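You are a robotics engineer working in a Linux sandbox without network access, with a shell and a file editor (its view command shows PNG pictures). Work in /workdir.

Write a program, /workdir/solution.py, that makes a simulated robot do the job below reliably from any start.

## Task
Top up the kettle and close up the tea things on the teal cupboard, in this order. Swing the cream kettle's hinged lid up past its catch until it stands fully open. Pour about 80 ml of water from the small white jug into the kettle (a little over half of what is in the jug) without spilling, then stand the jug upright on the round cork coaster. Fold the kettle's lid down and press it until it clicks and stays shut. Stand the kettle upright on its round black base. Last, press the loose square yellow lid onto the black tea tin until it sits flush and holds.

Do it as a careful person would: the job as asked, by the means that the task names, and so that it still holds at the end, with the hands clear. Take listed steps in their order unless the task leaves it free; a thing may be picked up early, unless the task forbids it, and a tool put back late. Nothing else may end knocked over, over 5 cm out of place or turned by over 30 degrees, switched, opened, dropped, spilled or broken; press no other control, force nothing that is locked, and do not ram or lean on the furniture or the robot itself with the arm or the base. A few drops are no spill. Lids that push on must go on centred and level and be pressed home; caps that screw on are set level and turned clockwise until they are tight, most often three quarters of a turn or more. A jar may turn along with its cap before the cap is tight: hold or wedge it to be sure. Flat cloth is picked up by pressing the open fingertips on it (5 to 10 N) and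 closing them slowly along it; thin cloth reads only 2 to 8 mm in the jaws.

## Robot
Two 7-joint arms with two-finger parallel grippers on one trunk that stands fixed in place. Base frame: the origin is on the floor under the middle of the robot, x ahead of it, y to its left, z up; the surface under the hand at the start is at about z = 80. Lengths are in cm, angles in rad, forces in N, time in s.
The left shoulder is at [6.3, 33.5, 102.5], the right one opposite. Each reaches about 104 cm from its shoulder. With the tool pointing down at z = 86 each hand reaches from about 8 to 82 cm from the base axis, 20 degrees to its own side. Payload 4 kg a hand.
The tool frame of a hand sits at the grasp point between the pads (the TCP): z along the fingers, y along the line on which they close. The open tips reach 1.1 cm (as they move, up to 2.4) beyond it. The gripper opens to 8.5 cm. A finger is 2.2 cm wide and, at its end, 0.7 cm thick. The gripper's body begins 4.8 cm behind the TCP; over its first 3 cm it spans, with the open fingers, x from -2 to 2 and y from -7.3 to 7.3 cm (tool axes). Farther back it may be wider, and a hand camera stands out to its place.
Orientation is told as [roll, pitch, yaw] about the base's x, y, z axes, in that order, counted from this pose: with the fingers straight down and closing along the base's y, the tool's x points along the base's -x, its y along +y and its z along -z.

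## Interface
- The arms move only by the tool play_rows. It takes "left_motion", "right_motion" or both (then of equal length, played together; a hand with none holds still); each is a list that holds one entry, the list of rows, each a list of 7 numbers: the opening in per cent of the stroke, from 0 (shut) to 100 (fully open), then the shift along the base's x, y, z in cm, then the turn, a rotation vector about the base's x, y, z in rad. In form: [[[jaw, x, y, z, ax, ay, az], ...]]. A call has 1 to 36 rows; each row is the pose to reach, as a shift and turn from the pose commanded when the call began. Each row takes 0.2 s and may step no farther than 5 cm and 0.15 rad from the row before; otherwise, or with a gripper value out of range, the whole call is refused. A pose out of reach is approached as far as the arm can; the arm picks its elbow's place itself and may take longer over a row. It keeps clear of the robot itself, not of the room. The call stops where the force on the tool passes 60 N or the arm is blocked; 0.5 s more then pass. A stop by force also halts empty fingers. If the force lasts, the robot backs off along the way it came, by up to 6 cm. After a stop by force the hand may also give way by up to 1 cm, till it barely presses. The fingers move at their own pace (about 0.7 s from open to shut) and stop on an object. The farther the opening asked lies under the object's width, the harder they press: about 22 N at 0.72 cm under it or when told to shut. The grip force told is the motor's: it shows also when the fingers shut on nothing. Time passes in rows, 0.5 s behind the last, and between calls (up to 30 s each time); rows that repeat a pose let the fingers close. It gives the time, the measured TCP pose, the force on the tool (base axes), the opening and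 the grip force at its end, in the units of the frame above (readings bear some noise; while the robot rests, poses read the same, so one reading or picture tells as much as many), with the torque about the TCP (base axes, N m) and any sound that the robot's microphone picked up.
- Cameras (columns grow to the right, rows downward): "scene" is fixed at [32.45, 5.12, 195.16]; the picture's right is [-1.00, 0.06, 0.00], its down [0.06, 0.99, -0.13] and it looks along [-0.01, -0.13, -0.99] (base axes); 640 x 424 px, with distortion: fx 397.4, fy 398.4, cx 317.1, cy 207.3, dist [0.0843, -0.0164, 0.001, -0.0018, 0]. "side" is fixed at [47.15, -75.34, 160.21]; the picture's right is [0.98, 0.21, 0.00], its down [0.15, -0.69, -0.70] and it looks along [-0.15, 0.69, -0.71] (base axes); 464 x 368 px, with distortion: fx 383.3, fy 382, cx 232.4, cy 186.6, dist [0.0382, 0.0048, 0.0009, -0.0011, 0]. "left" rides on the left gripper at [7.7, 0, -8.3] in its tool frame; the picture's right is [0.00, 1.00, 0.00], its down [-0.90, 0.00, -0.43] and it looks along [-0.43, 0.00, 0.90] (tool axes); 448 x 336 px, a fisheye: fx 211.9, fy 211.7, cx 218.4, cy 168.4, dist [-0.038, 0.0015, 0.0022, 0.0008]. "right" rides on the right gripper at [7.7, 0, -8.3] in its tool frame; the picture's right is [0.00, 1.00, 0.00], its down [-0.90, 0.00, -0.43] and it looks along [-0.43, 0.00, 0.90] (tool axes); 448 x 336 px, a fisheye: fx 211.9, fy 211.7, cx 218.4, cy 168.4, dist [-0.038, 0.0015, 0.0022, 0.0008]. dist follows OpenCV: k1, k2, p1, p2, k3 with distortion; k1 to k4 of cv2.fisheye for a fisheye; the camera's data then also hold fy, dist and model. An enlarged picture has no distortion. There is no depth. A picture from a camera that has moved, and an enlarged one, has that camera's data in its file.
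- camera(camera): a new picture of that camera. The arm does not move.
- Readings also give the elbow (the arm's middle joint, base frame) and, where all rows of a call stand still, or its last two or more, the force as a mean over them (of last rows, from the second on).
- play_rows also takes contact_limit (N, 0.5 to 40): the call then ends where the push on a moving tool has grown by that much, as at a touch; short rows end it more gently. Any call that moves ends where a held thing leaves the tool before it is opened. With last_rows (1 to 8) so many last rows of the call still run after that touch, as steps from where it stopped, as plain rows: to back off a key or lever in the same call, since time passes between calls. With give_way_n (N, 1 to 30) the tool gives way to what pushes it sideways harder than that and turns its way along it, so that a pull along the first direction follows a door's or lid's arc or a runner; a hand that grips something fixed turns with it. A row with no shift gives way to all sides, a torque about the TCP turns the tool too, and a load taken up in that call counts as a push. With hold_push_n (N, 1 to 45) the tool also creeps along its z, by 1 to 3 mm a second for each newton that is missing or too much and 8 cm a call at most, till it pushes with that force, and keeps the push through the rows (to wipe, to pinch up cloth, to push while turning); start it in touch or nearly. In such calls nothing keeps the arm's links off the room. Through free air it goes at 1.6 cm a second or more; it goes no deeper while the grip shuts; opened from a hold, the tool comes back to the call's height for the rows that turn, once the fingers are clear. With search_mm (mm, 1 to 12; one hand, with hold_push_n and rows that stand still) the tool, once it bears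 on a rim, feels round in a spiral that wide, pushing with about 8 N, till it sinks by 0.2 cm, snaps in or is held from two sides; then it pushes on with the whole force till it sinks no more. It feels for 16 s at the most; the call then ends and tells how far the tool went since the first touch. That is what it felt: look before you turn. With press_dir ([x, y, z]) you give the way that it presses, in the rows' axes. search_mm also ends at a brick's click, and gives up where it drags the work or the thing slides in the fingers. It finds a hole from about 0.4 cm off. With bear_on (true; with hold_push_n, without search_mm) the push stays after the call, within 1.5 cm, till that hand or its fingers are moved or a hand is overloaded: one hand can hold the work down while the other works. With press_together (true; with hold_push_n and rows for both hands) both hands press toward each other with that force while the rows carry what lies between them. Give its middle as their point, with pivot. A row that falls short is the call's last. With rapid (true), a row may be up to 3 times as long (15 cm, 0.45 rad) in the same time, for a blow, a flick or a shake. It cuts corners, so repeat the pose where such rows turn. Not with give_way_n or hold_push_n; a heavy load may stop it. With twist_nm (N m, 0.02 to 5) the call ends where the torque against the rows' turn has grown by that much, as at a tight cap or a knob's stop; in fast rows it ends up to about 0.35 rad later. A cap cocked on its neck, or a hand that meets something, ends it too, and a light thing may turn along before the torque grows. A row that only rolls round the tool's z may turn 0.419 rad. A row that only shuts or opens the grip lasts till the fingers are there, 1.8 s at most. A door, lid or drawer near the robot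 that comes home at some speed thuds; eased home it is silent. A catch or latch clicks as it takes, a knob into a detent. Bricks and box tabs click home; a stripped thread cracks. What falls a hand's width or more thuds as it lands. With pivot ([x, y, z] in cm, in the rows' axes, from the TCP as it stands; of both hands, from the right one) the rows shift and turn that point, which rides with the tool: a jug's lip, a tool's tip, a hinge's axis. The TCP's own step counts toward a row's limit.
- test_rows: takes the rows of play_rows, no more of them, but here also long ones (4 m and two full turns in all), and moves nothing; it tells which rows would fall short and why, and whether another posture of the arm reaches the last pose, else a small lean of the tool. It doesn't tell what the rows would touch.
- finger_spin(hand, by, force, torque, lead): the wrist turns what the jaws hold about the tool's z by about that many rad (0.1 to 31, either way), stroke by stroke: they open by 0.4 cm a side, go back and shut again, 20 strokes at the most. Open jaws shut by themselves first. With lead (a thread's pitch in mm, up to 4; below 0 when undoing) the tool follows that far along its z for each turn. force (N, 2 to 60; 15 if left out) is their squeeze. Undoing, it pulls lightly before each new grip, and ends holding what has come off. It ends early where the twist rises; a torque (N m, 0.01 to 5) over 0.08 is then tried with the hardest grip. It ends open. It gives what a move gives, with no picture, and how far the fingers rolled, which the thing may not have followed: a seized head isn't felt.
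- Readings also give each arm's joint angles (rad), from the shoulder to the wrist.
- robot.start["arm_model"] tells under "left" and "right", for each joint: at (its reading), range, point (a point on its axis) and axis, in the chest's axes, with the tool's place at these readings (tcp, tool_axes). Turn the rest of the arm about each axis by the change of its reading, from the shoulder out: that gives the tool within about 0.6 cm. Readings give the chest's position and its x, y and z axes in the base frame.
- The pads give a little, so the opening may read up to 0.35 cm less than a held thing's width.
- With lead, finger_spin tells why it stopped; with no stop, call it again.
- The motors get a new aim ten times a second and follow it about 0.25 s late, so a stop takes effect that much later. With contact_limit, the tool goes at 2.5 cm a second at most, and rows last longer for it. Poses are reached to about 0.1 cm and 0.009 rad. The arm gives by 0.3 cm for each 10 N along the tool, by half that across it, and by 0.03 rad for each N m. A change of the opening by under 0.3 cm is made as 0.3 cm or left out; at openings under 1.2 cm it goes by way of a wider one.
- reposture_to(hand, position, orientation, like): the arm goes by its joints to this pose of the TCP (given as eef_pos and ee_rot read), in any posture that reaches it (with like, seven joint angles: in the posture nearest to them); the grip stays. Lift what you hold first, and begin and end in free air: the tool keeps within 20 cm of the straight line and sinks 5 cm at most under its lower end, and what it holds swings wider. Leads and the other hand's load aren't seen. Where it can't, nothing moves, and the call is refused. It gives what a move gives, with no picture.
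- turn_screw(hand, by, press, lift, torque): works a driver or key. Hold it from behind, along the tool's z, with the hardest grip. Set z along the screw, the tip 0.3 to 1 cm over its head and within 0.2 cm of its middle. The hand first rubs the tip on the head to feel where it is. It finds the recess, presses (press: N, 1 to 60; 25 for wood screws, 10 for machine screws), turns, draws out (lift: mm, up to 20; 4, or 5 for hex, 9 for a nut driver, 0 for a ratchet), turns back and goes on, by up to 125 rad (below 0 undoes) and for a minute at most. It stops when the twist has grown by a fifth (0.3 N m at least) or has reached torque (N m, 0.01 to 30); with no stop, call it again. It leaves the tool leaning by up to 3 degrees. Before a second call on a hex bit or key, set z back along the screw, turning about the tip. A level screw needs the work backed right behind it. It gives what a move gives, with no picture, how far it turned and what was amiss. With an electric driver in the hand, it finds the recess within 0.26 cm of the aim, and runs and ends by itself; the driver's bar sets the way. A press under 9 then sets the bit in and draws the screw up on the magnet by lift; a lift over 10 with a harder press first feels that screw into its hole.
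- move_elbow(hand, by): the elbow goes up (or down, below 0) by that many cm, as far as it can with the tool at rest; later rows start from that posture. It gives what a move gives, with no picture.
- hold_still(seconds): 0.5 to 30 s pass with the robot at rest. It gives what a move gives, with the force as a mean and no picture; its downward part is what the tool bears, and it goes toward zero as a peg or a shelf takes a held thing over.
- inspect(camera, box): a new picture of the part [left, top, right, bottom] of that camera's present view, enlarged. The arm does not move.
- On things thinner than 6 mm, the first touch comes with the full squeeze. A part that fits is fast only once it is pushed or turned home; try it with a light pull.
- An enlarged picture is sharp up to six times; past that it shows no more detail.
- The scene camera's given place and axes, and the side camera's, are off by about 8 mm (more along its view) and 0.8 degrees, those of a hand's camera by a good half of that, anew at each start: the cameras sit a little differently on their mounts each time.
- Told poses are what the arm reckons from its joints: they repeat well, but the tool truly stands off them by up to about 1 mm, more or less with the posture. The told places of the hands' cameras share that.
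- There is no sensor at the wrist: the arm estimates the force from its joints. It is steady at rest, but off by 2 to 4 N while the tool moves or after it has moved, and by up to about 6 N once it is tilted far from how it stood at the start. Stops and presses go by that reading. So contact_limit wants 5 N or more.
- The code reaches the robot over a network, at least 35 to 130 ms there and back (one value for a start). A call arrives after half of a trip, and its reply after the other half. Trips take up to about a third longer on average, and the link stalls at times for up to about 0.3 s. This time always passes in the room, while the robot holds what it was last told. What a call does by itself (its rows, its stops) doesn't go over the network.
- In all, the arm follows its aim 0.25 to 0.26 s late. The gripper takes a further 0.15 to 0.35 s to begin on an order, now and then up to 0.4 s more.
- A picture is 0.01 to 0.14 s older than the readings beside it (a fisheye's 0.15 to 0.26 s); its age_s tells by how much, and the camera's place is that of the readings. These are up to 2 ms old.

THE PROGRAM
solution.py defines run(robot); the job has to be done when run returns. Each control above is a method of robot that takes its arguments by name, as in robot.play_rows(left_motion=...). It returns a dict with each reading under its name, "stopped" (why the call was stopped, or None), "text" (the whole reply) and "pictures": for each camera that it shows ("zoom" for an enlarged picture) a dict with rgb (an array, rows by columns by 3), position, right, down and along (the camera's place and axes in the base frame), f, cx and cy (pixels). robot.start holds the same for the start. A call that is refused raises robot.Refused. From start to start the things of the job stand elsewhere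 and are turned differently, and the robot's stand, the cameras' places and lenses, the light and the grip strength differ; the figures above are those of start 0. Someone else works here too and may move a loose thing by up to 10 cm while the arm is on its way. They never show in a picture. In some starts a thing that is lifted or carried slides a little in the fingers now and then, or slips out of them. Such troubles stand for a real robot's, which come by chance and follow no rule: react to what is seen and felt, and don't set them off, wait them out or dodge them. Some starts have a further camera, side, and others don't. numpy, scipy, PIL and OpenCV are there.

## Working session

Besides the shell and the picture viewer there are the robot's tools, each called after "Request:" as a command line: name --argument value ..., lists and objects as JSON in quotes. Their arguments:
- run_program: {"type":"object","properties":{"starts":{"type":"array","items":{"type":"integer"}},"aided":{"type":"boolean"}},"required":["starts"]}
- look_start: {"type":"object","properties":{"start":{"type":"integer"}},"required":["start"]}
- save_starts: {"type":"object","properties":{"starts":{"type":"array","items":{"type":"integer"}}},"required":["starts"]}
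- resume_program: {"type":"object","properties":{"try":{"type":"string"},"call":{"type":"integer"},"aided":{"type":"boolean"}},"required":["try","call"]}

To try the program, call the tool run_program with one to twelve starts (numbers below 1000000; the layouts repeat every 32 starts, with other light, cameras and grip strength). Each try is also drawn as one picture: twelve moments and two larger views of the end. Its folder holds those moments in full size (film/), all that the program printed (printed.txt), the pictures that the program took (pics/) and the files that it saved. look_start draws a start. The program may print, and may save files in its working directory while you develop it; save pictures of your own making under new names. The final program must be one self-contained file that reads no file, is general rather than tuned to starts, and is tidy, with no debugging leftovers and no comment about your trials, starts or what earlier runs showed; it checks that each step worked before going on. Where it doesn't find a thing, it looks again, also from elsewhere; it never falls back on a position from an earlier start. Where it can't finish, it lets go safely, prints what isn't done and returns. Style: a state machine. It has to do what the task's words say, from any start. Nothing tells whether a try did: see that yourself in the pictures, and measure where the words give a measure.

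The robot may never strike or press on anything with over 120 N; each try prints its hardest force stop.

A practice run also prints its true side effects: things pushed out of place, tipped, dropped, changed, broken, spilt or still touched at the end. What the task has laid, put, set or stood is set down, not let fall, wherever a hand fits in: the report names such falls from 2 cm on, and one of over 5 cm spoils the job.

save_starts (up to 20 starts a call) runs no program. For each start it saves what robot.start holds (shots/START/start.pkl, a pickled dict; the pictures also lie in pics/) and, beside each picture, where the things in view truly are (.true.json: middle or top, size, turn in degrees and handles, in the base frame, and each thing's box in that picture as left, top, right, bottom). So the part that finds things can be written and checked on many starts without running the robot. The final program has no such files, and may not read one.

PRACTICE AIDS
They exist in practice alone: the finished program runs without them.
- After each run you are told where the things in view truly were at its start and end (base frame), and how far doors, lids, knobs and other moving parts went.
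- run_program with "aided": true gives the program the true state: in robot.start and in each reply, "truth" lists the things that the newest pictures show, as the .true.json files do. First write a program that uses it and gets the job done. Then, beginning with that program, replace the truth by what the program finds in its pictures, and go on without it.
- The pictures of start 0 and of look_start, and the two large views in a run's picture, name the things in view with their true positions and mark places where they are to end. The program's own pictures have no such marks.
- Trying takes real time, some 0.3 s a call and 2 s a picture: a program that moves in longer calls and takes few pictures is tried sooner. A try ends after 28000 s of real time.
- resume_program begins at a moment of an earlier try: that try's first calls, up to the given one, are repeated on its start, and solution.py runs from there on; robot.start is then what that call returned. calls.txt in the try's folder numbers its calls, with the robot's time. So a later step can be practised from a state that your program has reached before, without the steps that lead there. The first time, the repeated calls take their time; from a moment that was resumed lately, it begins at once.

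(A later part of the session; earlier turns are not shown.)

```bash
cd /workdir; cat src/h_job.py
```

```text
# ----------------------------------------------------------------------------- the job

POUR_ML = 80.0
KNOB_WIDTHS, HANDLE_WIDTHS, NECK_WIDTHS, BELLY_WIDTHS, LID_WIDTHS = (1.9, 2.8), (1.9, 2.8), (5.6, 6.7), (6.4, 7.6), (7.8, 8.35)


class Job:
    """The states of the job. Each does its step, checks it and gives the name of the state that follows."""

    def __init__(self, robot):
        chest = np.array(robot.start["chest position"])
        self.world = World()
        self.planner = Planner(self.world, {hand: Arm(robot.start["arm_model"][hand], chest) for hand in SIDES})
        self.controls = Controls(robot, self.planner)
        self.choices = Choices(self.world, self.planner)
        self.eyes = Eyes(self.world, self.planner, self.controls)
        self.hand = self.held = self.hold = self.first_hold = self.taken_from = None
        self.after_survey, self.visits = "arrange", Counter()
        self.first_fill, self.poured = None, 0.0

    # ------------------------------------------------------------------------- shared moves

    def park(self):
        if self.hand:
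            self.controls.park(self.hand)
        self.hand = None

    def study(self, name, slants=FROM_ABOVE):
        """Measure a thing closely, with the hand that is at work if it can get a view."""
        if self.hand:
            try:
                self.eyes.study(name, self.hand, slants)
                return
            except NoWay:
                self.park()
        self.hand = self.eyes.study(name, None, slants)

    def offset(self, name, support):
        """From the middle of a thing to that of its support, on the level."""
        return (self.world.poses[support][:3, 3] - self.world.poses[name][:3, 3]) * (1, 1, 0)

    def track(self):
        if self.held:
            self.world.poses[self.held] = self.controls.pose(self.hand) @ inverse(self.hold)

    def correction(self, name):
        """Look at a thing from where the hand is and give the change that fits a plan to where it is seen."""
        self.track()
        expected = self.world.poses[name]
        seen = self.eyes.confirm(name, self.hand)
        distance, angle = apart(expected, seen)
        if distance > 1.5 or angle > 0.2:
            raise Trouble(f"the {name} is no longer where it was")
        return seen @ inverse(expected)

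    def seize(self, name, route, opening, widths):
        """Reach for a thing along a route and shut the fingers on the expected width. Gives the rest of the route."""
        self.hand = route.hand
        self.controls.openings[self.hand] = opening
        self.controls.move(self.hand, route.way, BRISK, rest=1)
        poses = self.correction(name) @ np.array(route.poses)
        self.controls.move(self.hand, poses[:1], GENTLE)
        if self.controls.move(self.hand, poses[1:2], GENTLE, rest=1, contact_limit=9):
            raise Trouble(f"the hand met something on its way to the {name}")
        if not widths[0] < self.controls.grip(self.hand, 0) < widths[1]:
            raise Trouble(f"the fingers did not close on the {name} as they should")
        return poses[2:]

    def let_go(self, opening, distance):
        self.controls.grip(self.hand, opening)
        self.held = None
        self.controls.move(self.hand, [backed(self.controls.pose(self.hand), distance)], GENTLE, slack=4)

    def take(self, name, route, widths):
        """Pick a thing up and find out how it lies in the hand."""
        poses = self.seize(name, route, HANDLE_OPENING if name == "kettle" else 8.5, widths)
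        self.held, self.taken_from = name, self.world.poses[name]
        self.hold = self.first_hold = route.detail[1]
        self.controls.move(self.hand, poses, GENTLE, rest=3)
        self.check_hold()

    def check_hold(self):
        """See how the held thing lies in the fingers now."""
        self.track()
        self.hold = self.eyes.hold_on(self.held, self.hand)
        if apart(self.hold, self.first_hold)[0] > 1.2:
            raise Trouble(f"the {self.held} has slid in the fingers")

    def hang(self):
        return tilt_of(self.controls.pose(self.hand) @ inverse(self.hold))

    def carry(self, stands, onto=(), tight=0.2):
        """Carry the held thing to just above one of the stands. Gives that stand and the swivel for setting it down."""
        route = self.planner.insist(lambda: self.choices.puts(self.held, self.hand, self.hold, stands, onto, self.hang(), tight=tight),
                                    f"set the {self.held} down")
        self.controls.move(self.hand, route.way, STEADY, rest=3)
        return route.detail

    def lower(self, stand, swivel=0.0):
        """Set the held thing down on the stand under it and let go."""
        name, hand = self.held, self.hand
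        if name == "kettle":
            rock = rocking(stand, self.hold @ turn(y=swivel), self.hold, self.hang())[::-1]
            self.controls.move(hand, [shift(z=0.8) @ rock[0]], GENTLE)
            self.controls.move(hand, rock[:-1], CREEP, rest=2)
            self.controls.move(hand, [shift(z=-0.2) @ rock[-1]], (0.12, 0.01), contact_limit=9)
        else:
            self.controls.move(hand, [shift(z=-0.15) @ stand @ self.hold], CREEP, rest=1, contact_limit=9)
        self.world.poses[name] = stand
        if name == "jug" and tilt_of(self.hold) > 0.7:
            # The finger under the handle needs the room that it had when it went in.
            self.controls.grip(hand, 7.7)
            self.controls.move(hand, [stand @ self.first_hold], CREEP)
        self.let_go(HANDLE_OPENING if name == "kettle" else 8.2 if name == "jug" and tilt_of(self.hold) > 0.7 else 8.5, 6 if name != "jug" else STAND_OFF)

    def put(self, stands, onto=()):
        stand, swivel = self.carry(stands, onto)
        self.check_hold()
        self.lower(stand, swivel)

    def slide(self, route):
        """Slide the kettle by its handle."""
        self.controls.move(route.hand, self.seize("kettle", route, HANDLE_OPENING, HANDLE_WIDTHS), GENTLE, rest=2)
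        self.world.poses["kettle"] = route.detail
        self.let_go(HANDLE_OPENING, 6)

    def swing(self, opening):
        """Swing the kettle's lid by its knob, and keep hold of it."""
        route = self.planner.insist(lambda: self.choices.swings(opening, tight=0.3), "swing the kettle's lid")
        poses = self.seize("kettle", route, KNOB_OPENING, KNOB_WIDTHS)
        self.world.kettle_open = True
        self.controls.move(self.hand, poses[:-1], GENTLE, rest=2)

    def press(self, point, force, names):
        """Press down on a point with the shut fingers."""
        route = self.planner.insist(lambda: self.choices.either_hand(press_options(point), 0, touch=names, tight=0.2), "press")
        self.hand = route.hand
        self.controls.openings[self.hand] = 0
        self.controls.move(self.hand, route.way, BRISK)
        self.controls.move(self.hand, [shift(z=0.3) @ route.poses[1]], GENTLE, contact_limit=9)
        self.controls.wait(self.hand, 15, hold_push_n=force, press_dir=[0, 0, -1])
        self.controls.move(self.hand, [shift(z=2) @ route.poses[0]], GENTLE, slack=4)

    def recover(self):
        """Set down what is held, let go and draw back."""
        if self.held and self.controls.gap(self.hand) > 1.0:
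            if np.linalg.norm((self.controls.pose(self.hand) @ inverse(self.hold) - self.taken_from)[:2, 3]) > 1.5:
                self.carry([(self.taken_from, 0)] + self.choices.free_stands(self.held, 7.0, 8), tight=-1)
            self.lower(self.taken_from)
        elif self.hand:
            self.let_go(min(8.5, self.controls.gap(self.hand) + 2.5), 7)
        self.park()

    # ------------------------------------------------------------------------- states

    def survey(self):
        self.eyes.survey()
        return self.after_survey

    def arrange(self):
        """Turn or shift the kettle and the jug, if need be, to where the arms can work with them."""
        self.study("jug")
        self.study("kettle")
        self.park()
        choices, efforts = self.choices, (1, 2, 3)[:2 * self.visits["arrange"] - 1]

        def swings():
            return choices.swings(True, tight=0.5) and choices.swings(False, tight=0.5)

        if swings():
            if self.planner.search(lambda: choices.pouring_take(tight=0.9 - 0.1 * len(efforts)), efforts):
                return "take_jug" if self.world.kettle_open else "open_lid"
            pair = self.planner.search(lambda: choices.jug_move(tight=0.9), efforts)
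            if pair:
                self.take("jug", pair[0], NECK_WIDTHS)
                self.put([(pair[1].detail[0], 0)])
                return "arrange"
        self.slide(self.planner.insist(lambda: choices.kettle_slide(lambda: swings() and (
            choices.pouring_take(tight=1.0) or choices.jug_move(tight=1.0))), "bring the kettle within reach"))
        return "arrange"

    def open_lid(self):
        self.swing(True)
        self.let_go(KNOB_OPENING, 5)
        self.study("kettle")
        if not self.world.kettle_open:
            raise Trouble("the kettle's lid does not stand open")
        self.controls.heard.clear()
        self.study("coaster")
        self.park()
        return "take_jug"

    def take_jug(self):
        self.take("jug", self.planner.insist(lambda: self.choices.pouring_take(tight=0.4), "take the jug"), BELLY_WIDTHS)
        return "pour"

    def pour(self):
        hand = self.hand
        route = self.planner.insist(lambda: self.choices.pours(hand, self.hold, tight=0.3, tries=16), "bring the jug over the kettle")
        self.controls.move(hand, route.way, STEADY, rest=3)
        mouth, height = self.correction("kettle") @ route.detail[0], route.detail[1]
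        self.check_hold()
        self.first_fill = 150.0
        tilt = tilt_that_keeps(self.first_fill - POUR_ML)
        onset = tilt_that_keeps(self.first_fill) - 0.1

        def swing(first, last, pace, rest):
            poses = [pouring_jug(mouth, angle, height) @ self.hold for angle in np.linspace(first, last, 12)]
            self.controls.move(hand, poses, pace, rest)

        swing(0, onset, GENTLE, 0)
        swing(onset, tilt, (0.5, 0.015), 10)
        swing(tilt, 0, GENTLE, 8)
        self.poured = 80
        self.check_hold()
        return "set_jug"

    def set_jug(self):
        try:
            self.put(self.choices.seats("jug"), ["coaster"])
        except NoWay:
            self.put([(self.taken_from, 0)] + self.choices.free_stands("jug", 7.0, 12))
        return "centre_jug"

    def centre_jug(self):
        self.study("jug", ASLANT)
        if np.linalg.norm(self.offset("jug", "coaster")) > 4:
            self.study("coaster")
        else:
            self.eyes.confirm("coaster", self.hand)
        self.park()
        if np.linalg.norm(self.offset("jug", "coaster")) < 1.3:
            return "close_lid"
        stands = self.choices.seats("jug")
        take, _ = self.planner.insist(lambda: self.choices.transfers("jug", stands, ["coaster"], tight=0.3), "move the jug to the coaster")
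        self.take("jug", take, NECK_WIDTHS)
        return "set_jug"

    def close_lid(self):
        if self.world.kettle_open:
            self.swing(False)
            self.controls.wait(self.hand, 10, hold_push_n=15, press_dir=[0, 0, -1])
            self.let_go(KNOB_OPENING, 5)
        elif not self.controls.heard["click"]:
            self.press(apply(self.world.poses["kettle"], (KNOB[0], 0, KNOB_TOP)), 25, ["kettle"])
        self.study("kettle")
        if self.world.kettle_open or not self.controls.heard["click"]:
            raise Trouble("the kettle's lid has not clicked shut")
        return "move_kettle"

    def move_kettle(self):
        on_table = self.world.poses["kettle"][2, 3] < TABLE + 0.5
        if on_table:
            self.study("base")
        self.park()
        stands = self.choices.seats("kettle")

        def transfers():
            return self.choices.transfers("kettle", stands, ["base"], tight=0.3)

        def easy():
            return any(take.cost + put.cost < 6 + 3 * self.planner.effort for take, put in transfers())

        pair = self.planner.search(transfers)
        if not pair or on_table and pair[0].cost + pair[1].cost > 5 + 5 * self.visits["move_kettle"]:
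            self.slide(self.planner.insist(lambda: self.choices.kettle_slide(easy), "bring the kettle within reach"))
            self.study("kettle")
            return "move_kettle"
        self.take("kettle", pair[0], HANDLE_WIDTHS)
        self.put(stands, ["base"])
        return "centre_kettle"

    def centre_kettle(self):
        self.study("kettle", ASLANT)
        self.eyes.confirm("base", self.hand)
        self.park()
        offset = self.offset("kettle", "base")
        if np.linalg.norm(offset) < 0.55 + 0.25 * (self.visits["centre_kettle"] - 1):
            return "set_lid"
        if np.linalg.norm(offset) > 3:
            return "move_kettle"
        with self.choices.supposing(base=shift(z=-9) @ self.world.poses["base"]):
            route = self.planner.insist(lambda: next(self.choices.slides([shift(*offset) @ self.world.poses["kettle"]]), None), "centre the kettle")
        self.slide(route)
        return "centre_kettle"

    def set_lid(self):
        self.study("tin")
        self.study("lid")
        self.park()
        stands = self.choices.seats("lid")
        take, _ = self.planner.insist(lambda: self.choices.transfers("lid", stands, ["tin"], tight=0.2), "carry the yellow lid")
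        self.controls.heard.clear()
        self.take("lid", take, LID_WIDTHS)
        stand, _ = self.carry(stands, ["tin"])
        stand = self.correction("tin") @ stand
        self.check_hold()
        self.controls.move(self.hand, [shift(z=1.9) @ stand @ self.hold], GENTLE, rest=1)
        self.lower(stand)
        self.eyes.confirm("lid", self.hand)
        self.park()
        return "press_lid"

    def press_lid(self):
        self.press(apply(self.world.poses["lid"], (0, 0, 1.8)), 35, ["lid", "tin"])
        self.study("lid", ASLANT)
        self.park()
        if not self.controls.heard["snap"]:
            raise Trouble("the yellow lid has not snapped home")
        return "done"


# Where to go on after a trouble, if not in the same state.
RETRY = {"open_lid": "arrange", "take_jug": "arrange", "pour": "arrange", "set_jug": "centre_jug", "press_lid": "set_lid"}
MOST_VISITS = 7


def run(robot):
    work(Job(robot), "survey")


def work(job, state):
    while state != "done":
        job.visits[state] += 1
        if job.visits[state] > (3 if state == "survey" else 1) * MOST_VISITS:
            job.park()
            print(f"Not done: {state}")
            return
        try:
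            state = getattr(job, state)()
        except Trouble as trouble:
            print(f"{state}: {trouble}")
            if state != "survey":
                job.after_survey = RETRY.get(state, state)
            try:
                job.recover()
            except Trouble as trouble:
                print(f"Not done: {state}, as {trouble}")
                return
            state = "survey"
```

```bash
cd /workdir; cat src/f_eyes.py
```

```text
# ----------------------------------------------------------------------------- looking

# For each thing: the point to look at, the radius round it that has to be seen, and from how far.
SIGHTS = {"kettle": ((2.5, 0, 18), 8, 28), "jug": ((1.8, 0, 7), 4.5, 23), "coaster": ((0, 0, 0.6), 4, 25),
          "base": ((0, 0, 2), 6.5, 28), "tin": ((0, 0, 11), 4, 19), "lid": ((0, 0, 1.5), 4, 20)}
FROM_ABOVE, ASLANT = ((0, 0), (0.2, 0.6), (0.4, 1.8), (0.6, 4)), ((0.55, 0), (0.45, 1))
# By about how much each thing may swivel between the pads and rock.
PLAY = {"kettle": (0.22, 0.015), "jug": (0.1, 0.1), "lid": (0.1, 0.015)}
LEAST_SUPPORT, LEAST_POINTS = 0.35, 16


class Eyes:
    """Finds and measures the things with the hands' cameras."""

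    def __init__(self, world, planner, controls):
        self.world, self.planner, self.controls = world, planner, controls
        self.mounts = {hand: CAMERA_MOUNT for hand in SIDES}
        self.lenses, self.last_view = {}, None

    def shape(self, name):
        if name == "kettle" and self.world.kettle_open:
            return SHAPES["open kettle"]
        return SHAPES["laden base" if name == "base" and self.world.bears("base") else name]

    def others(self, name=None):
        return [piece for other in SIGHTS if other != name and other in self.world.poses
                for piece in pieces_of(self.shape(other), self.world.poses[other])]

    def view(self, hand, picture):
        tool = self.controls.pose(hand)
        return View(picture, tool @ self.mounts[hand], robot_pieces(self.planner, hand, tool, self.controls.gap(hand)))

    def picture(self, hand):
        self.lenses[hand] = self.controls.call("camera", camera=hand)["pictures"][hand]
        return self.view(hand, self.lenses[hand])

    def enlarge(self, hand, box):
        return self.controls.call("inspect", camera=hand, box=[int(edge) for edge in box])["pictures"]["zoom"]

    def close_up(self, hand, name, margin):
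        """An enlarged picture of what a hand's camera can see of a thing, or None if that is too little."""
        whole, pose = self.view(hand, self.lenses[hand]), self.world.poses[name]
        points = apply(pose, whole.outline(self.shape(name), pose, self.others(name))[0])
        if len(points) < LEAST_POINTS:
            return None
        pixels = whole.project(points)
        margins = margin * whole.focal / np.linalg.norm(points - whole.eye, axis=1, keepdims=True)
        low, high = (pixels - margins).min(axis=0), (pixels + margins).max(axis=0)
        reach = np.clip((high - low) / 2, 25, 125)
        middle = np.clip((low + high) / 2, reach, whole.size - reach)
        self.last_view = self.view(hand, self.enlarge(hand, np.r_[middle - reach, middle + reach]))
        return self.last_view

    def calibrate(self, hand):
        """Find how the camera sits on its mount from where it sees the pads of the open fingers."""
        tool = self.controls.pose(hand)
        views = [View(self.enlarge(hand, box), tool @ self.mounts[hand]) for box in PAD_BOXES]
        self.mounts[hand] = fit_mount(views, tool, self.mounts[hand])

    def survey(self):
        """Look over the whole top, from further places if need be, and note where everything stands."""
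        for hand in SIDES:
            self.controls.park(hand)
            if hand not in self.lenses:
                self.calibrate(hand)
        for outward in (10, 24, -2):
            views = []
            for hand in SIDES:
                self.controls.travel(hand, overview_options(hand, outward))
                views.append(self.picture(hand))
                self.controls.park(hand)
                views.append(self.picture(hand))
            missing = self.take_stock(views)
            if not missing:
                return
        raise Unseen(f"the {missing} cannot be found")

    def take_stock(self, views):
        """Find the cupboard's top and what stands on it. Gives the name of a thing that is missing, if any is."""
        xs, ys = np.arange(10, 100, 0.5), np.arange(-70, 70, 0.5)
        spots = np.stack(np.meshgrid(xs, ys, [TABLE], indexing="ij"), axis=-1)[:, :, 0]
        bare = teal_share(views, spots, []) > 0.1
        across = bare.sum(axis=0) > 30
        if across.sum() < 60:
            return "cupboard"
        wall = self.world.wall = 1.7 + np.median([xs[np.flatnonzero(column)[-1]] for column in bare.T[across]])
        first, last = ys[across][[0, -1]]
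        places = [standing(x, y) for x in np.arange(wall - CUPBOARD_DEPTH + 4, wall, 9) for y in np.arange(first + 6, last, 9)]
        for name in ("kettle", "base", "lid", "coaster", "tin", "jug"):
            if not self.find(name, views, places):
                return name
        sockets = [shift(wall, y, z) @ turn(y=-np.pi / 2) for y in np.arange(first - 9, last + 10, 9) for z in (90, 99)]
        self.world.poses["plug"] = shift(*scan(views, SHAPES["plug"], sockets, 4.8, STILL, self.others())[0][:3, 3])

        self.world.poses.pop("clutter", None)
        inside = (abs(spots[..., 0] - wall + CUPBOARD_DEPTH / 2) < CUPBOARD_DEPTH / 2 - 3) & (ys > first + 1) & (ys < last - 1)
        unexplained = inside & (self.world.room(spots + (0, 0, 0.3), 0.0, on_table=True) > 1.5)
        self.world.clutter = cylinders_over(spots, unexplained & (teal_share(views, spots, self.others()) < 0.4))
        if self.world.clutter:
            self.world.poses["clutter"] = standing(0, 0)
        return None

    def find(self, name, views, places):
        """Search for a thing on the top and on its seat, and tell whether it was found."""
        poses, others = self.world.poses, self.others(name)
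        if name == "tin" and self.world.bears("tin"):
            poses["tin"] = standing(*poses["lid"][:2, 3], yaw_of(poses["lid"]))
            return True
        under, height = SEATS.get(name, (None, 0))
        seat = [standing(*poses[under][:2, 3], 0, TABLE + height)] if under in poses else []
        found = max((search(views, self.shape(name), spots, others) for spots in (places, seat) if spots), key=merit)
        found = self.with_lid_checked(name, views, found)
        if found.support > LEAST_SUPPORT:
            poses[name] = self.settled(name, found.pose)
        return found.support > LEAST_SUPPORT

    def with_lid_checked(self, name, views, found):
        """For the kettle, the better fit of the two with its lid open and shut."""
        if name == "kettle":
            guess = found.pose if found.support > LEAST_SUPPORT else self.world.poses.get(name, found.pose)
            rival = locate(views, SHAPES["kettle" if self.world.kettle_open else "open kettle"], guess, self.others(name))
            if rival.support > max(found.support, LEAST_SUPPORT) + 0.1:
                self.world.kettle_open, found = not self.world.kettle_open, rival
        return found

    def settled(self, name, pose):
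        """The jug's pose at the height of what it stands on."""
        if name != "jug":
            return pose
        on_coaster = np.linalg.norm((pose - self.world.poses["coaster"])[:2, 3]) < 5
        return standing(*pose[:2, 3], yaw_of(pose), TABLE + on_coaster * SEATS["jug"][1])

    def study(self, name, hand=None, slants=FROM_ABOVE):
        """Go where a thing is seen well and measure it. Gives the hand that looked."""
        point, radius, distance = SIGHTS[name]
        point = apply(self.world.poses[name], point)
        outline = point + radius * np.c_[np.cos(circle(6)), np.sin(circle(6)), np.zeros(6)]
        options = [option._replace(cost=option.cost + 12 * self.world.hidden(
            apply(option.poses[0], CAMERA_MOUNT[:3, 3]), outline, [name])) for option in look_options(point, distance, slants)]
        route = self.planner.insist(lambda: cheapest_first(
            route for hand in ([hand] if hand else SIDES)
            for route in self.planner.routes(hand, options, 8.5, tight=1.5, keep=40, tries=5)), f"look at the {name}")
        self.controls.openings[route.hand] = 8.5
        self.controls.move(route.hand, route.way, BRISK, rest=2)
        view = self.close_up(route.hand, name, 1.5)
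        if not view:
            raise Unseen(f"the {name} is hidden")
        found = self.with_lid_checked(name, [view], locate([view], self.shape(name), self.world.poses[name], self.others(name)))
        self.accept(name, found)
        return route.hand

    def accept(self, name, found):
        if found.support < LEAST_SUPPORT:
            raise Unseen(f"the {name} is no longer where it was")
        self.world.poses[name] = self.settled(name, found.pose)

    def confirm(self, name, hand):
        """Measure a thing from where a hand is, or else check from the other hand that it has not been moved."""
        for eye in (hand, OTHER[hand]):
            view, guess = self.close_up(eye, name, 1.5), self.world.poses[name]
            if view:
                found = (relocate if eye == hand else locate)([view], self.shape(name), guess, self.others(name))
                self.accept(name, found._replace(pose=guess) if eye != hand and apart(guess, found.pose)[0] < 1.0 else found)
                break
        return self.world.poses[name]

    def hold_on(self, name, hand):
        """The tool's pose in the frame of the thing that it holds. The other hand sees best how the kettle hangs."""
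        poses, tool, (swivel, rock) = self.world.poses, self.controls.pose(hand), PLAY[name]
        far = name == "kettle" and self.close_up(OTHER[hand], name, 3.0)
        if far:
            found = locate_held([far], self.shape(name), poses[name], tool, swivel, rock)
            if found.support > LEAST_SUPPORT:
                poses[name], swivel = turn(*rotation_between(poses[name], found.pose), about=tool[:3, 3]) @ poses[name], 0.02
        view = self.close_up(hand, name, 0.3)
        if view:
            found = locate_held([view], self.shape(name), poses[name], tool, swivel, rock)
            if found.support < LEAST_SUPPORT:
                raise Unseen(f"the {name} does not lie in the fingers as it should")
            poses[name] = found.pose
        return inverse(poses[name]) @ tool
```

```bash
cd /workdir; cat src/b_planner.py src/c_options.py
```

```text
# ----------------------------------------------------------------------------- shapes

# What stands in the way, as upright cylinders in the thing's frame: x, y, radius, bottom, top.
KETTLE_BODY = [(0, 0, 7.9, 0, 6), (0, 0, 7.4, 6, 12), (0, 0, 6.8, 12, 17), (0, 0, 6.2, 17, 19.9),
               (-6.4, 0, 1.8, 15.5, 19.8), (7.3, 0, 1.3, 16.8, 20.3), (9.7, 0, 1.4, 16.5, 19.4),
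               (12.1, 0, 1.6, 4, 19), (9.5, 0, 1.6, 3, 6), (4.5, -8.9, 1.8, 0, 3.2)]
SHUT_LID = [(0, 0, 4.0, 19.9, 21.1), (-1.35, 0, 1.3, 21, 22.8)]
OPEN_LID = [(5.3, y, 1.3, 19.9, 30.3) for y in (-4.6, -2.3, 0, 2.3, 4.6)] + [(7.0, 0, 1.3, 26.2, 28.8)]
CYLINDERS = {
    "jug": [(0, 0, 3.8, 0, 6), (0, 0, 3.2, 6, 10), (-3.0, 0, 1.0, 8.5, 10), (4.6, 0, 1.0, 2.5, 9.4),
            (6.6, 0, 1.0, 3.5, 9)],
    "tin": [(x, y, 2.6, 0, 11.4) for x in (-1.6, 1.6) for y in (-1.6, 1.6)],
    "lid": [(0, 0, 5.3, 0, 1.9)],
    "coaster": [(0, 0, 5.0, 0, 0.6)],
    "base": [(0, 0, 9.0, 0, 2.3)],
    "plug": [(0, 0, 3.2, -5, 3)],
}

# What is carried, as spheres in the thing's frame: x, y, z, radius.
SPHERES = {
    "jug": [(0, 0, 3.8, 3.8), (0, 0, 6.7, 3.2), (-3.2, 0, 9.4, 0.8), (6.0, 0, 7.6, 1.6), (6.0, 0, 4.8, 1.4)]
    + [(r * np.cos(a), r * np.sin(a), z, 0.8) for a in circle(6) for r, z in ((2.3, 9.3), (2.0, 0.8))],
    "lid": [(x, y, 0.9, 0.9) for x in (-3.2, 0, 3.2) for y in (-3.2, 0, 3.2)],
    "kettle": [(0, 0, 7.5, 7.4), (0, 0, 14.5, 6.7), (-6.6, 0, 18.4, 1.6), (11.9, 0, 17, 1.8), (12.1, 0, 12, 1.6),
               (11.5, 0, 6, 1.8), (4.6, -9.1, 2.2, 1.4)]
    + [(r * np.cos(a), r * np.sin(a), z, 1.8) for a in circle(10) for r, z in ((6.0, 1.8), (4.4, 18.5))],
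}
FINGER_SPHERES = 4

# What each thing is to stand on in the end, and how high above the top that is.
SEATS = {"jug": ("coaster", 0.6), "kettle": ("base", 1.7), "lid": ("tin", 10.1)}


def hand_spheres(gap):
    """The hand as spheres in the tool frame, the fingers first."""
    tip, knuckle = 2.4 - 1.3 * (gap / 8.5) ** 2, 6.0 + 1.3 * gap / 8.5
    paired = [(0, gap / 2 + 0.3, tip - 1.1, 1.1), (0, gap / 2 + 0.9, tip - 3.6, 1.4),
              (0, knuckle - 1.9, -5.2, 1.7), (0, knuckle - 1.9, -8.4, 1.9), (0, 1.8, -6.9, 2.1),
              (-3.9, 1.2, -9.5, 1.6), (-3.9, 1.2, -11.0, 1.6), (6.3, 3.0, -15.1, 1.9)]
    middle = [(8.0, 0, -9.8, 2.0), (5.3, 0, -11.8, 2.2), (6.3, 0, -15.1, 1.9), (0, 0, -11.8, 3.8), (0, 0, -15.2, 3.9),
              (0, 0, -19.0, 4.2), (0, 0, -23.0, 4.8), (0, 0, -27.0, 5.0), (0, 0, -31.0, 5.6)]
    return np.array([(x, side * y, z, r) for x, y, z, r in paired for side in (-1, 1)] + middle)


class World:
    """Where the things stand, and how much room they leave."""

    ROBOT = [(6, 33, 6.5, 0, 108), (6, -33, 6.5, 0, 108), (-3, 0, 6, 0, 200)]

    def __init__(self):
        self.poses = {}
        self.wall = 62.0
        self.kettle_open = False
        self.clutter = []

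    def cylinders(self, name):
        if name == "kettle":
            return KETTLE_BODY + (OPEN_LID if self.kettle_open else SHUT_LID)
        return self.clutter if name == "clutter" else CYLINDERS[name]

    def bears(self, name):
        """Whether the thing that belongs on this one stands on it."""
        return any(under == name and top in self.poses and self.poses[top][2, 3] > TABLE + 0.3 for top, (under, _) in SEATS.items())

    def room(self, centres, radii, exempt=None, on_table=None):
        """The free distance round each sphere. exempt maps a thing to the spheres that may touch it."""
        room = np.minimum(self.wall - centres[..., 0], centres[..., 2] - TABLE + (0 if on_table is None else 9 * on_table))
        for x, y, radius, _, top in self.ROBOT:
            side = np.hypot(centres[..., 0] - x, centres[..., 1] - y) - radius
            room = np.minimum(room, np.maximum(side, centres[..., 2] - top))
        for name, pose in self.poses.items():
            parts = np.array(self.cylinders(name))
            middles = apply(pose, parts[:, :3] * (1, 1, 0))
            extent = (np.hypot(parts[:, 0], parts[:, 1]) + parts[:, 2]).max()
            near = centres[..., 2] - radii < pose[2, 3] + parts[:, 4].max() + 5
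            near &= np.hypot(centres[..., 0] - pose[0, 3], centres[..., 1] - pose[1, 3]) - radii < extent + 5
            if exempt and name in exempt:
                near &= ~exempt[name]
            offsets = centres[near][:, None] - middles
            side = np.hypot(offsets[..., 0], offsets[..., 1]) - parts[:, 2]
            ends = np.maximum(offsets[..., 2] - parts[:, 4], parts[:, 3] - offsets[..., 2])
            distance = np.where((side > 0) & (ends > 0), np.hypot(side, ends), np.maximum(side, ends))
            room[near] = np.minimum(room[near], distance.min(axis=1))
        return room - radii

    def hidden(self, eye, points, but):
        """The share of the points that things other than one hide from an eye."""
        sights = points[:, None] + np.linspace(0.15, 0.85, 8)[:, None] * (eye - points)[:, None]
        return (self.room(sights, 0.0, {name: np.True_ for name in but}).min(axis=1) < 0).mean()


# ----------------------------------------------------------------------------- planning

class Arm:
    """One arm's kinematics, for many postures at once."""

    def __init__(self, model, chest):
        self.rest = np.array(model["at"])
        self.limits = np.array(model["range"])
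        self.points = np.array(model["point"]) + chest
        self.axes = unit(np.array(model["axis"]))
        self.tool = rigid(np.array(model["tool_axes"]).T, np.array(model["tcp"]) + chest)
        self.shoulder = self.points[1]
        self.twists = np.zeros((7, 4, 4))
        self.twists[:, :3, :3] = np.cross(np.eye(3), self.axes[:, None])
        self.twists[:, :3, 3] = np.cross(self.points, self.axes)

    def chain(self, joints):
        """The tool's pose, and a point on each joint with its axis."""
        change = (joints - self.rest)[..., None, None]
        links = np.eye(4) + np.sin(change) * self.twists + (1 - np.cos(change)) * (self.twists @ self.twists)
        for index in range(1, 7):
            links[:, index] = links[:, index - 1] @ links[:, index]
        points = np.einsum("njab,jb->nja", links[..., :3, :3], self.points) + links[..., :3, 3]
        return links[:, 6] @ self.tool, points, np.einsum("njab,jb->nja", links[..., :3, :3], self.axes)

    def follow(self, start, paths):
        """The postures along tool paths of equal length, with the least joint motion as the robot does it."""
        joints, postures, places = np.tile(start, (len(paths), 1)), [], []
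        for goal in np.swapaxes(paths, 0, 1):
            for _ in range(2):
                tool, points, axes = self.chain(joints)
                twist = 0.5 * np.cross(tool[:, :3, :3], goal[:, :3, :3], axis=1).sum(axis=2)
                error = np.concatenate([(goal[:, :3, 3] - tool[:, :3, 3]) / 100, twist], axis=1)
                jacobian = np.concatenate([np.cross(axes, tool[:, None, :3, 3] - points) / 100, axes], axis=2)
                square = np.swapaxes(jacobian, 1, 2) @ jacobian + 1e-5 * np.eye(6)
                joints = joints + np.clip((jacobian @ np.linalg.solve(square, error[..., None]))[..., 0], -0.6, 0.6)
            postures.append(joints)
            places.append(points[:, (1, 3, 5)])
        return np.stack(postures, axis=1), np.stack(places, axis=1)

    @staticmethod
    def link_centres(places):
        """Points along the upper arm and the forearm, from the places of shoulder, elbow and wrist."""
        weights = [(0.6, 0.4, 0), (0.3, 0.7, 0), (0, 1, 0), (0, 0.75, 0.25), (0, 0.5, 0.5), (0, 0.25, 0.75)]
        return np.einsum("kj,...ja->...ka", np.array(weights), places)


Load = namedtuple("Load", "name in_tool")
Option = namedtuple("Option", "poses cost detail", defaults=(0.0, None))
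Route = namedtuple("Route", "hand way poses detail joints cost")


class Planner:
    """Picks, from ways of doing a step, those that the arm can reach and follow without touching anything."""

    def __init__(self, world, arms):
        self.world, self.arms = world, arms
        self.joints = {hand: arm.rest for hand, arm in arms.items()}
        self.random = np.random.default_rng(0)
        self.effort = 1

    def search(self, routes, efforts=(1, 2, 3)):
        """The best result of a search for routes, which is repeated with more options and other detours."""
        found = None
        for self.effort in efforts:
            found = routes()
            if found:
                break
        self.effort = 1
        return found[0] if found and isinstance(found, list) else found

    def insist(self, routes, what):
        found = self.search(routes)
        if not found:
            raise NoWay(f"found no way to {what}")
        return found

    def body(self, hand):
        """Spheres that cover an arm as it stands."""
        tool, points, _ = self.arms[hand].chain(self.joints[hand][None])
        spheres = hand_spheres(8.5)
        links = Arm.link_centres(points[0, (1, 3, 5), :])
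        return np.vstack([apply(tool[0], spheres[:, :3]), links]), np.r_[spheres[:, 3], np.full(len(links), 6.0)]

    def hand_room(self, poses, gap, load=None, touch=(), ignore=(), seated=False):
        """The free distance round the hand and its load at each pose. Fingers and load may meet things in touch."""
        spheres = hand_spheres(gap)
        count = len(spheres)
        if load:
            carried = np.array(SPHERES[load.name])
            spheres = np.vstack([spheres, np.c_[apply(load.in_tool, carried[:, :3]), carried[:, 3]]])
        index = np.arange(len(spheres))
        working = (index < FINGER_SPHERES) | (index >= count)
        exempt = {name: working for name in touch}
        exempt.update({name: index >= 0 for name in list(ignore) + ([load.name] if load else [])})
        return self.world.room(apply(poses, spheres[:, :3]), spheres[:, 3], exempt, working if seated else None).min(axis=-1)

    def detour(self, hand, start, goal, style, level):
        """Poses to pass between start and goal. With level, the tool turns only about the vertical."""
        if style == 0:
            return [goal]
        draw = self.random.uniform
        low = max(start[2, 3], goal[2, 3])
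        height = draw(low, max(low + 3, 118.0 if style > 3 else 108.0))
        middle = turn(*rotation_between(start, goal) / 2) @ start
        middle[:3, 3] = *(start[:2, 3] + goal[:2, 3]) / 2, height
        if style > 2:
            middle[:2, 3] = np.minimum(middle[:2, 3] + draw((-14, -12), (4, 12)), (self.world.wall - 14, 60))
        if style % 2 == 0 and level:
            middle[:3, :3] = turn(z=draw(-np.pi, np.pi))[:3, :3] @ middle[:3, :3]
        elif style % 2 == 0:
            home = unit(self.arms[hand].shoulder[:2] - middle[:2, 3])
            middle = tool_at(middle[:3, 3], draw(-np.pi, np.pi), draw(0, 0.6) * home + draw(-0.35, 0.35, 2))
        rise, fall = ([shift(z=draw(0.5, 1.0) * (height - end[2, 3])) @ end] if end[2, 3] < height - 4 else []
                      for end in (start, goal))
        return rise + [middle] + fall + [goal]

    def routes(self, hand, options, gap, load=None, touch=(), ignore=(), joints=None, tight=0.5, keep=20, tries=10):
        """The options that can be done, cheapest first, each with the way from the present posture to its start."""
        arm = self.arms[hand]
        joints = self.joints[hand] if joints is None else joints
        start = arm.chain(joints[None])[0][0]
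        ranked = []
        for option in options:
            poses = np.array(option.poses)
            reach = np.linalg.norm(poses[:, :3, 3] - 31 * poses[:, :3, 2] - arm.shoulder, axis=1)
            if reach.min() > 26.5 and reach.max() < 72.5:
                steps = steps_along(np.concatenate([poses[:1], poses]), 2.0, 0.1)
                room = self.hand_room(steps, gap, load, touch, ignore, seated=True).min()
                if room > tight:
                    strain = max(0, reach.max() - 66) / 6 + max(0, 32 - reach.min()) / 6
                    ranked.append((option.cost + strain + max(0, 2.5 - room), option, steps))
        ranked.sort(key=lambda entry: entry[0])

        candidates = []
        for cost, option, steps in ranked[:keep * self.effort]:
            ends = self.hand_room(np.array([start, option.poses[0]]), gap, load, ignore=ignore)
            needed = min(1.8, ends.min() - 0.15)
            for style in range(tries + (tries > 1) * 3 * (self.effort - 1)):
                way = self.detour(hand, start, option.poses[0], style, level=load is not None)
                travel = steps_along([start] + way, 3.0, 0.12)
                room = self.hand_room(travel, gap, load, ignore=ignore)
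                if room.min() > needed:
                    crowding = 0.05 * np.maximum(0, 3.5 - room).sum()
                    candidates.append((cost + crowding + 0.015 * len(travel), option, way, np.concatenate([travel, steps])))
        if not candidates:
            return []

        length = max(len(path) for *_, path in candidates)
        paths = np.array([path[np.minimum(np.arange(length), len(path) - 1)] for *_, path in candidates])
        postures, places = arm.follow(joints, paths)
        slack = np.minimum(postures - arm.limits[:, 0], arm.limits[:, 1] - postures)
        first_slack = np.minimum(joints - arm.limits[:, 0], arm.limits[:, 1] - joints)
        slack = np.where(slack > first_slack - 0.02, np.maximum(slack, 0.15), slack).min(axis=(1, 2))
        jumps = np.abs(np.diff(postures, axis=1, prepend=np.tile(joints, (len(paths), 1, 1)))).max(axis=2)
        links = Arm.link_centres(places)
        link_room = self.world.room(links[:, :, 1:], 5.5, {name: np.True_ for name in ignore}).min(axis=(1, 2))
        centres, radii = self.body(OTHER[hand])
        own = np.concatenate([links, apply(paths, [(0, 0, -z) for z in (2, 10, 20, 31)])], axis=2)[:, ::2]
        squares = (own ** 2).sum(axis=-1)[..., None] + (centres ** 2).sum(axis=-1) - 2 * own @ centres.T
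        arm_room = (np.sqrt(np.maximum(squares, 0)) - radii - 8).min(axis=(1, 2, 3))

        best = {}
        for index, (cost, option, way, _) in enumerate(candidates):
            if slack[index] > 0.1 and jumps[index].max() < 0.45 and link_room[index] > 1 and arm_room[index] > 0:
                cost += (0.08 * jumps[index].sum() + 4 * max(0, 0.4 - slack[index])
                         + 5 * max(0, jumps[index].max() - 0.22) + 0.5 * max(0, abs(postures[index, -1, 2]) - 0.6))
                if id(option) not in best or cost < best[id(option)].cost:
                    best[id(option)] = Route(hand, way, option.poses, option.detail, postures[index, -1], cost)
        return sorted(best.values(), key=lambda route: route.cost)


# ----------------------------------------------------------------------------- ways of doing each step

HINGE, KNOB, KNOB_TOP, LID_SWING = (6.1, 0, 19.9), (-1.35, 0, 22.25), 22.75, np.radians(82)
KETTLE_TOE, KETTLE_HANG, KETTLE_LIFT = (-7.3, 0, 0), np.radians(33), 3.5
JUG_LIP, POUR_END = (-3.95, 0, 10), np.radians(80)
STAND_OFF = 9.0


def backed(pose, distance=STAND_OFF):
    return pose @ shift(z=-distance)


def knob_pose(swing, camera_side, leans, sideways):
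    """The tool on the knob of the lid at that angle, in the kettle's frame."""
    part = swing / LID_SWING
    lean = (leans[0] + part * (leans[1] - leans[0]), sideways * (0.35 + 0.65 * part))
    return tool_at(apply(turn(y=swing, about=HINGE), KNOB), camera_side, lean, beyond=1.55 + 0.3 * abs(sideways))


def swing_options(kettle, opening):
    """Take the knob, swing the lid along its arc and draw back."""
    angles = np.linspace(0, LID_SWING, 13)[::1 if opening else -1]
    for side, first, last, sideways in product((0, np.pi), (-0.25, 0, 0.25), (-0.2, 0, 0.25, 0.5), (0, -0.25, 0.25)):
        arc = [kettle @ knob_pose(angle, side, (first, last), sideways) for angle in angles]
        yield Option([backed(arc[0], 5)] + arc + [backed(arc[-1], 5)], 2 * abs(first) + abs(last) + 6 * abs(sideways))


def press_options(point):
    """Press down on a point with the tips of the shut fingers."""
    for side, (size, toward) in product(circle(12), [(0, 0)] + list(product((0.15, 0.3), circle(6)))):
        touch = tool_at(point, side, size * np.array([np.cos(toward), np.sin(toward)]), beyond=2.4)
        yield Option([shift(z=3) @ touch, touch], 5 * size)


def put_options(hold, stands, lift):
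    """Lower a held thing onto one of the stands and draw the hand back. hold is the tool in the thing's frame."""
    for stand, cost in stands:
        yield Option([shift(z=lift) @ stand @ hold, stand @ hold, backed(stand @ hold, 6)], cost, (stand, 0))


def take_options(stands, holds, lift):
    """Reach for a thing by one of the holds and lift it."""
    for (stand, extra), (hold, cost) in product(stands, holds):
        pose = stand @ hold
        yield Option([backed(pose), pose, shift(z=lift) @ pose], cost + extra, (stand, hold))


# From above round the neck, to move the upright jug.
JUG_TOP_HOLDS = [(turn(z=side + off) @ tool_at((0, 0, 8.8), 0, (lean, 0)), 4 * abs(lean) + abs(off))
                 for side in (0, np.pi) for off in (0, -0.5, 0.5) for lean in (0, -0.2, 0.2, -0.4, 0.4)]
# From the side with one finger through the handle: the jug cannot swivel between the pads as it pours.
JUG_SIDE_HOLDS = [(tool_at((0, 0, 6.15), -side * np.pi / 2, (0, side * lean)), cost)
                  for side in (-1, 1) for lean, cost in ((1.0, 0), (1.15, 0.1), (1.3, 0.3), (0.88, 0.8))]
KETTLE_HOLDS = [(tool_at((8.3, 0, 18.7), side, (lean, 0)), 2 * abs(lean - 0.25))
                for side in (0, np.pi) for lean in (0.25, 0.5, 0.75, 0, -0.2, -0.4)]
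LID_HOLDS = [(turn(z=side) @ tool_at((0, 0, 1.45 + 1.1 * abs(lean)), 0, (lean, 0)), 3 * abs(lean))
             for side in circle(4) for lean in (0, -0.2, 0.2, -0.4, 0.4)]


def pouring_jug(mouth, tilt, height):
    """The jug at that tilt, its lip over the kettle's mouth, which is a pose with x toward the jug."""
    back = np.interp(tilt, (0, 0.45, 0.8, 1.1), (5.0, 3.5, 2.5, 2.0))
    rise = max(height, np.interp(tilt, (0, 0.45, 0.8, 1.1), (12.5, 10.0, 6.5, 4.0)))
    return mouth @ shift(back, 0, rise) @ turn(y=-tilt) @ shift(*-np.array(JUG_LIP))


def pour_options(kettle, hold, heights=(4.0, 5.5, 7.0)):
    for side, off, height in product(circle(24), (0.5, 2.0), heights):
        mouth = kettle @ shift(-off, 0, 19.7) @ turn(z=side)
        tilts = np.linspace(0, POUR_END, 9)
        poses = [pouring_jug(mouth, tilt, height) @ hold for tilt in np.r_[tilts, tilts[-2::-1]]]
        yield Option(poses, 0.6 * (height - 4.0) + 0.5 * off, (mouth, height))


def rocking(kettle, hold, hanging=None, hang=KETTLE_HANG, drag=0.0, swing=0.0):
    """The tool while it rocks the kettle over its toe to the angle at which it hangs, dragging and swinging it.

    The handle may swivel between the pads on the way, from hold to hanging.
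    """
    return [kettle @ turn(z=swing * max(0, 1.2 * part - 0.2), about=KETTLE_TOE) @ shift(drag * part)
            @ turn(y=-part * hang, about=KETTLE_TOE) @ (hold if hanging is None else blend(hold, hanging, part))
            for part in np.linspace(0, 1, 7)]


def kettle_take_options(kettle):
    on_table = kettle[2, 3] < TABLE + 0.5
    for (hold, cost), drag, swing in product(KETTLE_HOLDS, (0, 5, 10) if on_table else (0,), (0, -0.5, 0.5)):
        rock = rocking(kettle, hold, drag=drag, swing=swing)
        poses = [backed(rock[0], 6)] + rock + [shift(z=KETTLE_LIFT) @ rock[-1]]
        yield Option(poses, cost + 0.1 * abs(drag - 5) + 2 * abs(swing), (kettle, hold))


def kettle_put_options(hold, hang, stands):
    """Lower the hanging kettle onto its toe and rock it down."""
    for (stand, cost), swivel in product(stands, (0, -0.25, 0.25)):
        rock = rocking(stand, hold @ turn(y=swivel), hold, hang)[::-1]
        poses = [shift(z=TABLE + KETTLE_LIFT - stand[2, 3]) @ rock[0]] + rock + [backed(rock[-1], 4)]
        yield Option(poses, cost + 12 * abs(swivel), (stand, swivel))


def sliding(start, goal, long_way, lead):
    """The kettle's poses as it slides from start to goal. With lead, it turns earlier or later than it moves."""
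    angle = yaw_of(goal @ inverse(start))
    angle -= long_way * np.sign(angle) * 2 * np.pi
    parts = np.linspace(0, 1, 13)
    moved, turned = (np.clip(parts * (1 + abs(lead)) - max(0, sign * lead), 0, 1) for sign in (1, -1))
    return np.array([shift(*move * (goal[:3, 3] - start[:3, 3])) @ start @ turn(z=part * angle)
                     for move, part in zip(moved, turned)])


def look_options(point, distance, slants):
    """Have a point in front of the camera and clear of the fingers, seen at one of the slants from straight above."""
    for (slant, cost), toward, side in product(slants, circle(8), circle(8)):
        if slant or not toward:
            sight = tool_at(point, side, slant * np.array([np.cos(toward), np.sin(toward)]))
            for off in (0.0, 0.2):
                yield Option([sight @ shift(z=-distance) @ turn(y=off) @ shift(-7.7, 0, 8.4)], cost + off)


def overview_options(hand, outward):
    """High over the cupboard, the camera on the far side and looking down."""
    for x, camera in product((38, 34), (0, -0.4, 0.4)):
        yield Option([tool_at((x, SIDES[hand] * outward, 116), camera, (-0.55, 0))], abs(camera) + (38 - x) / 8)
```

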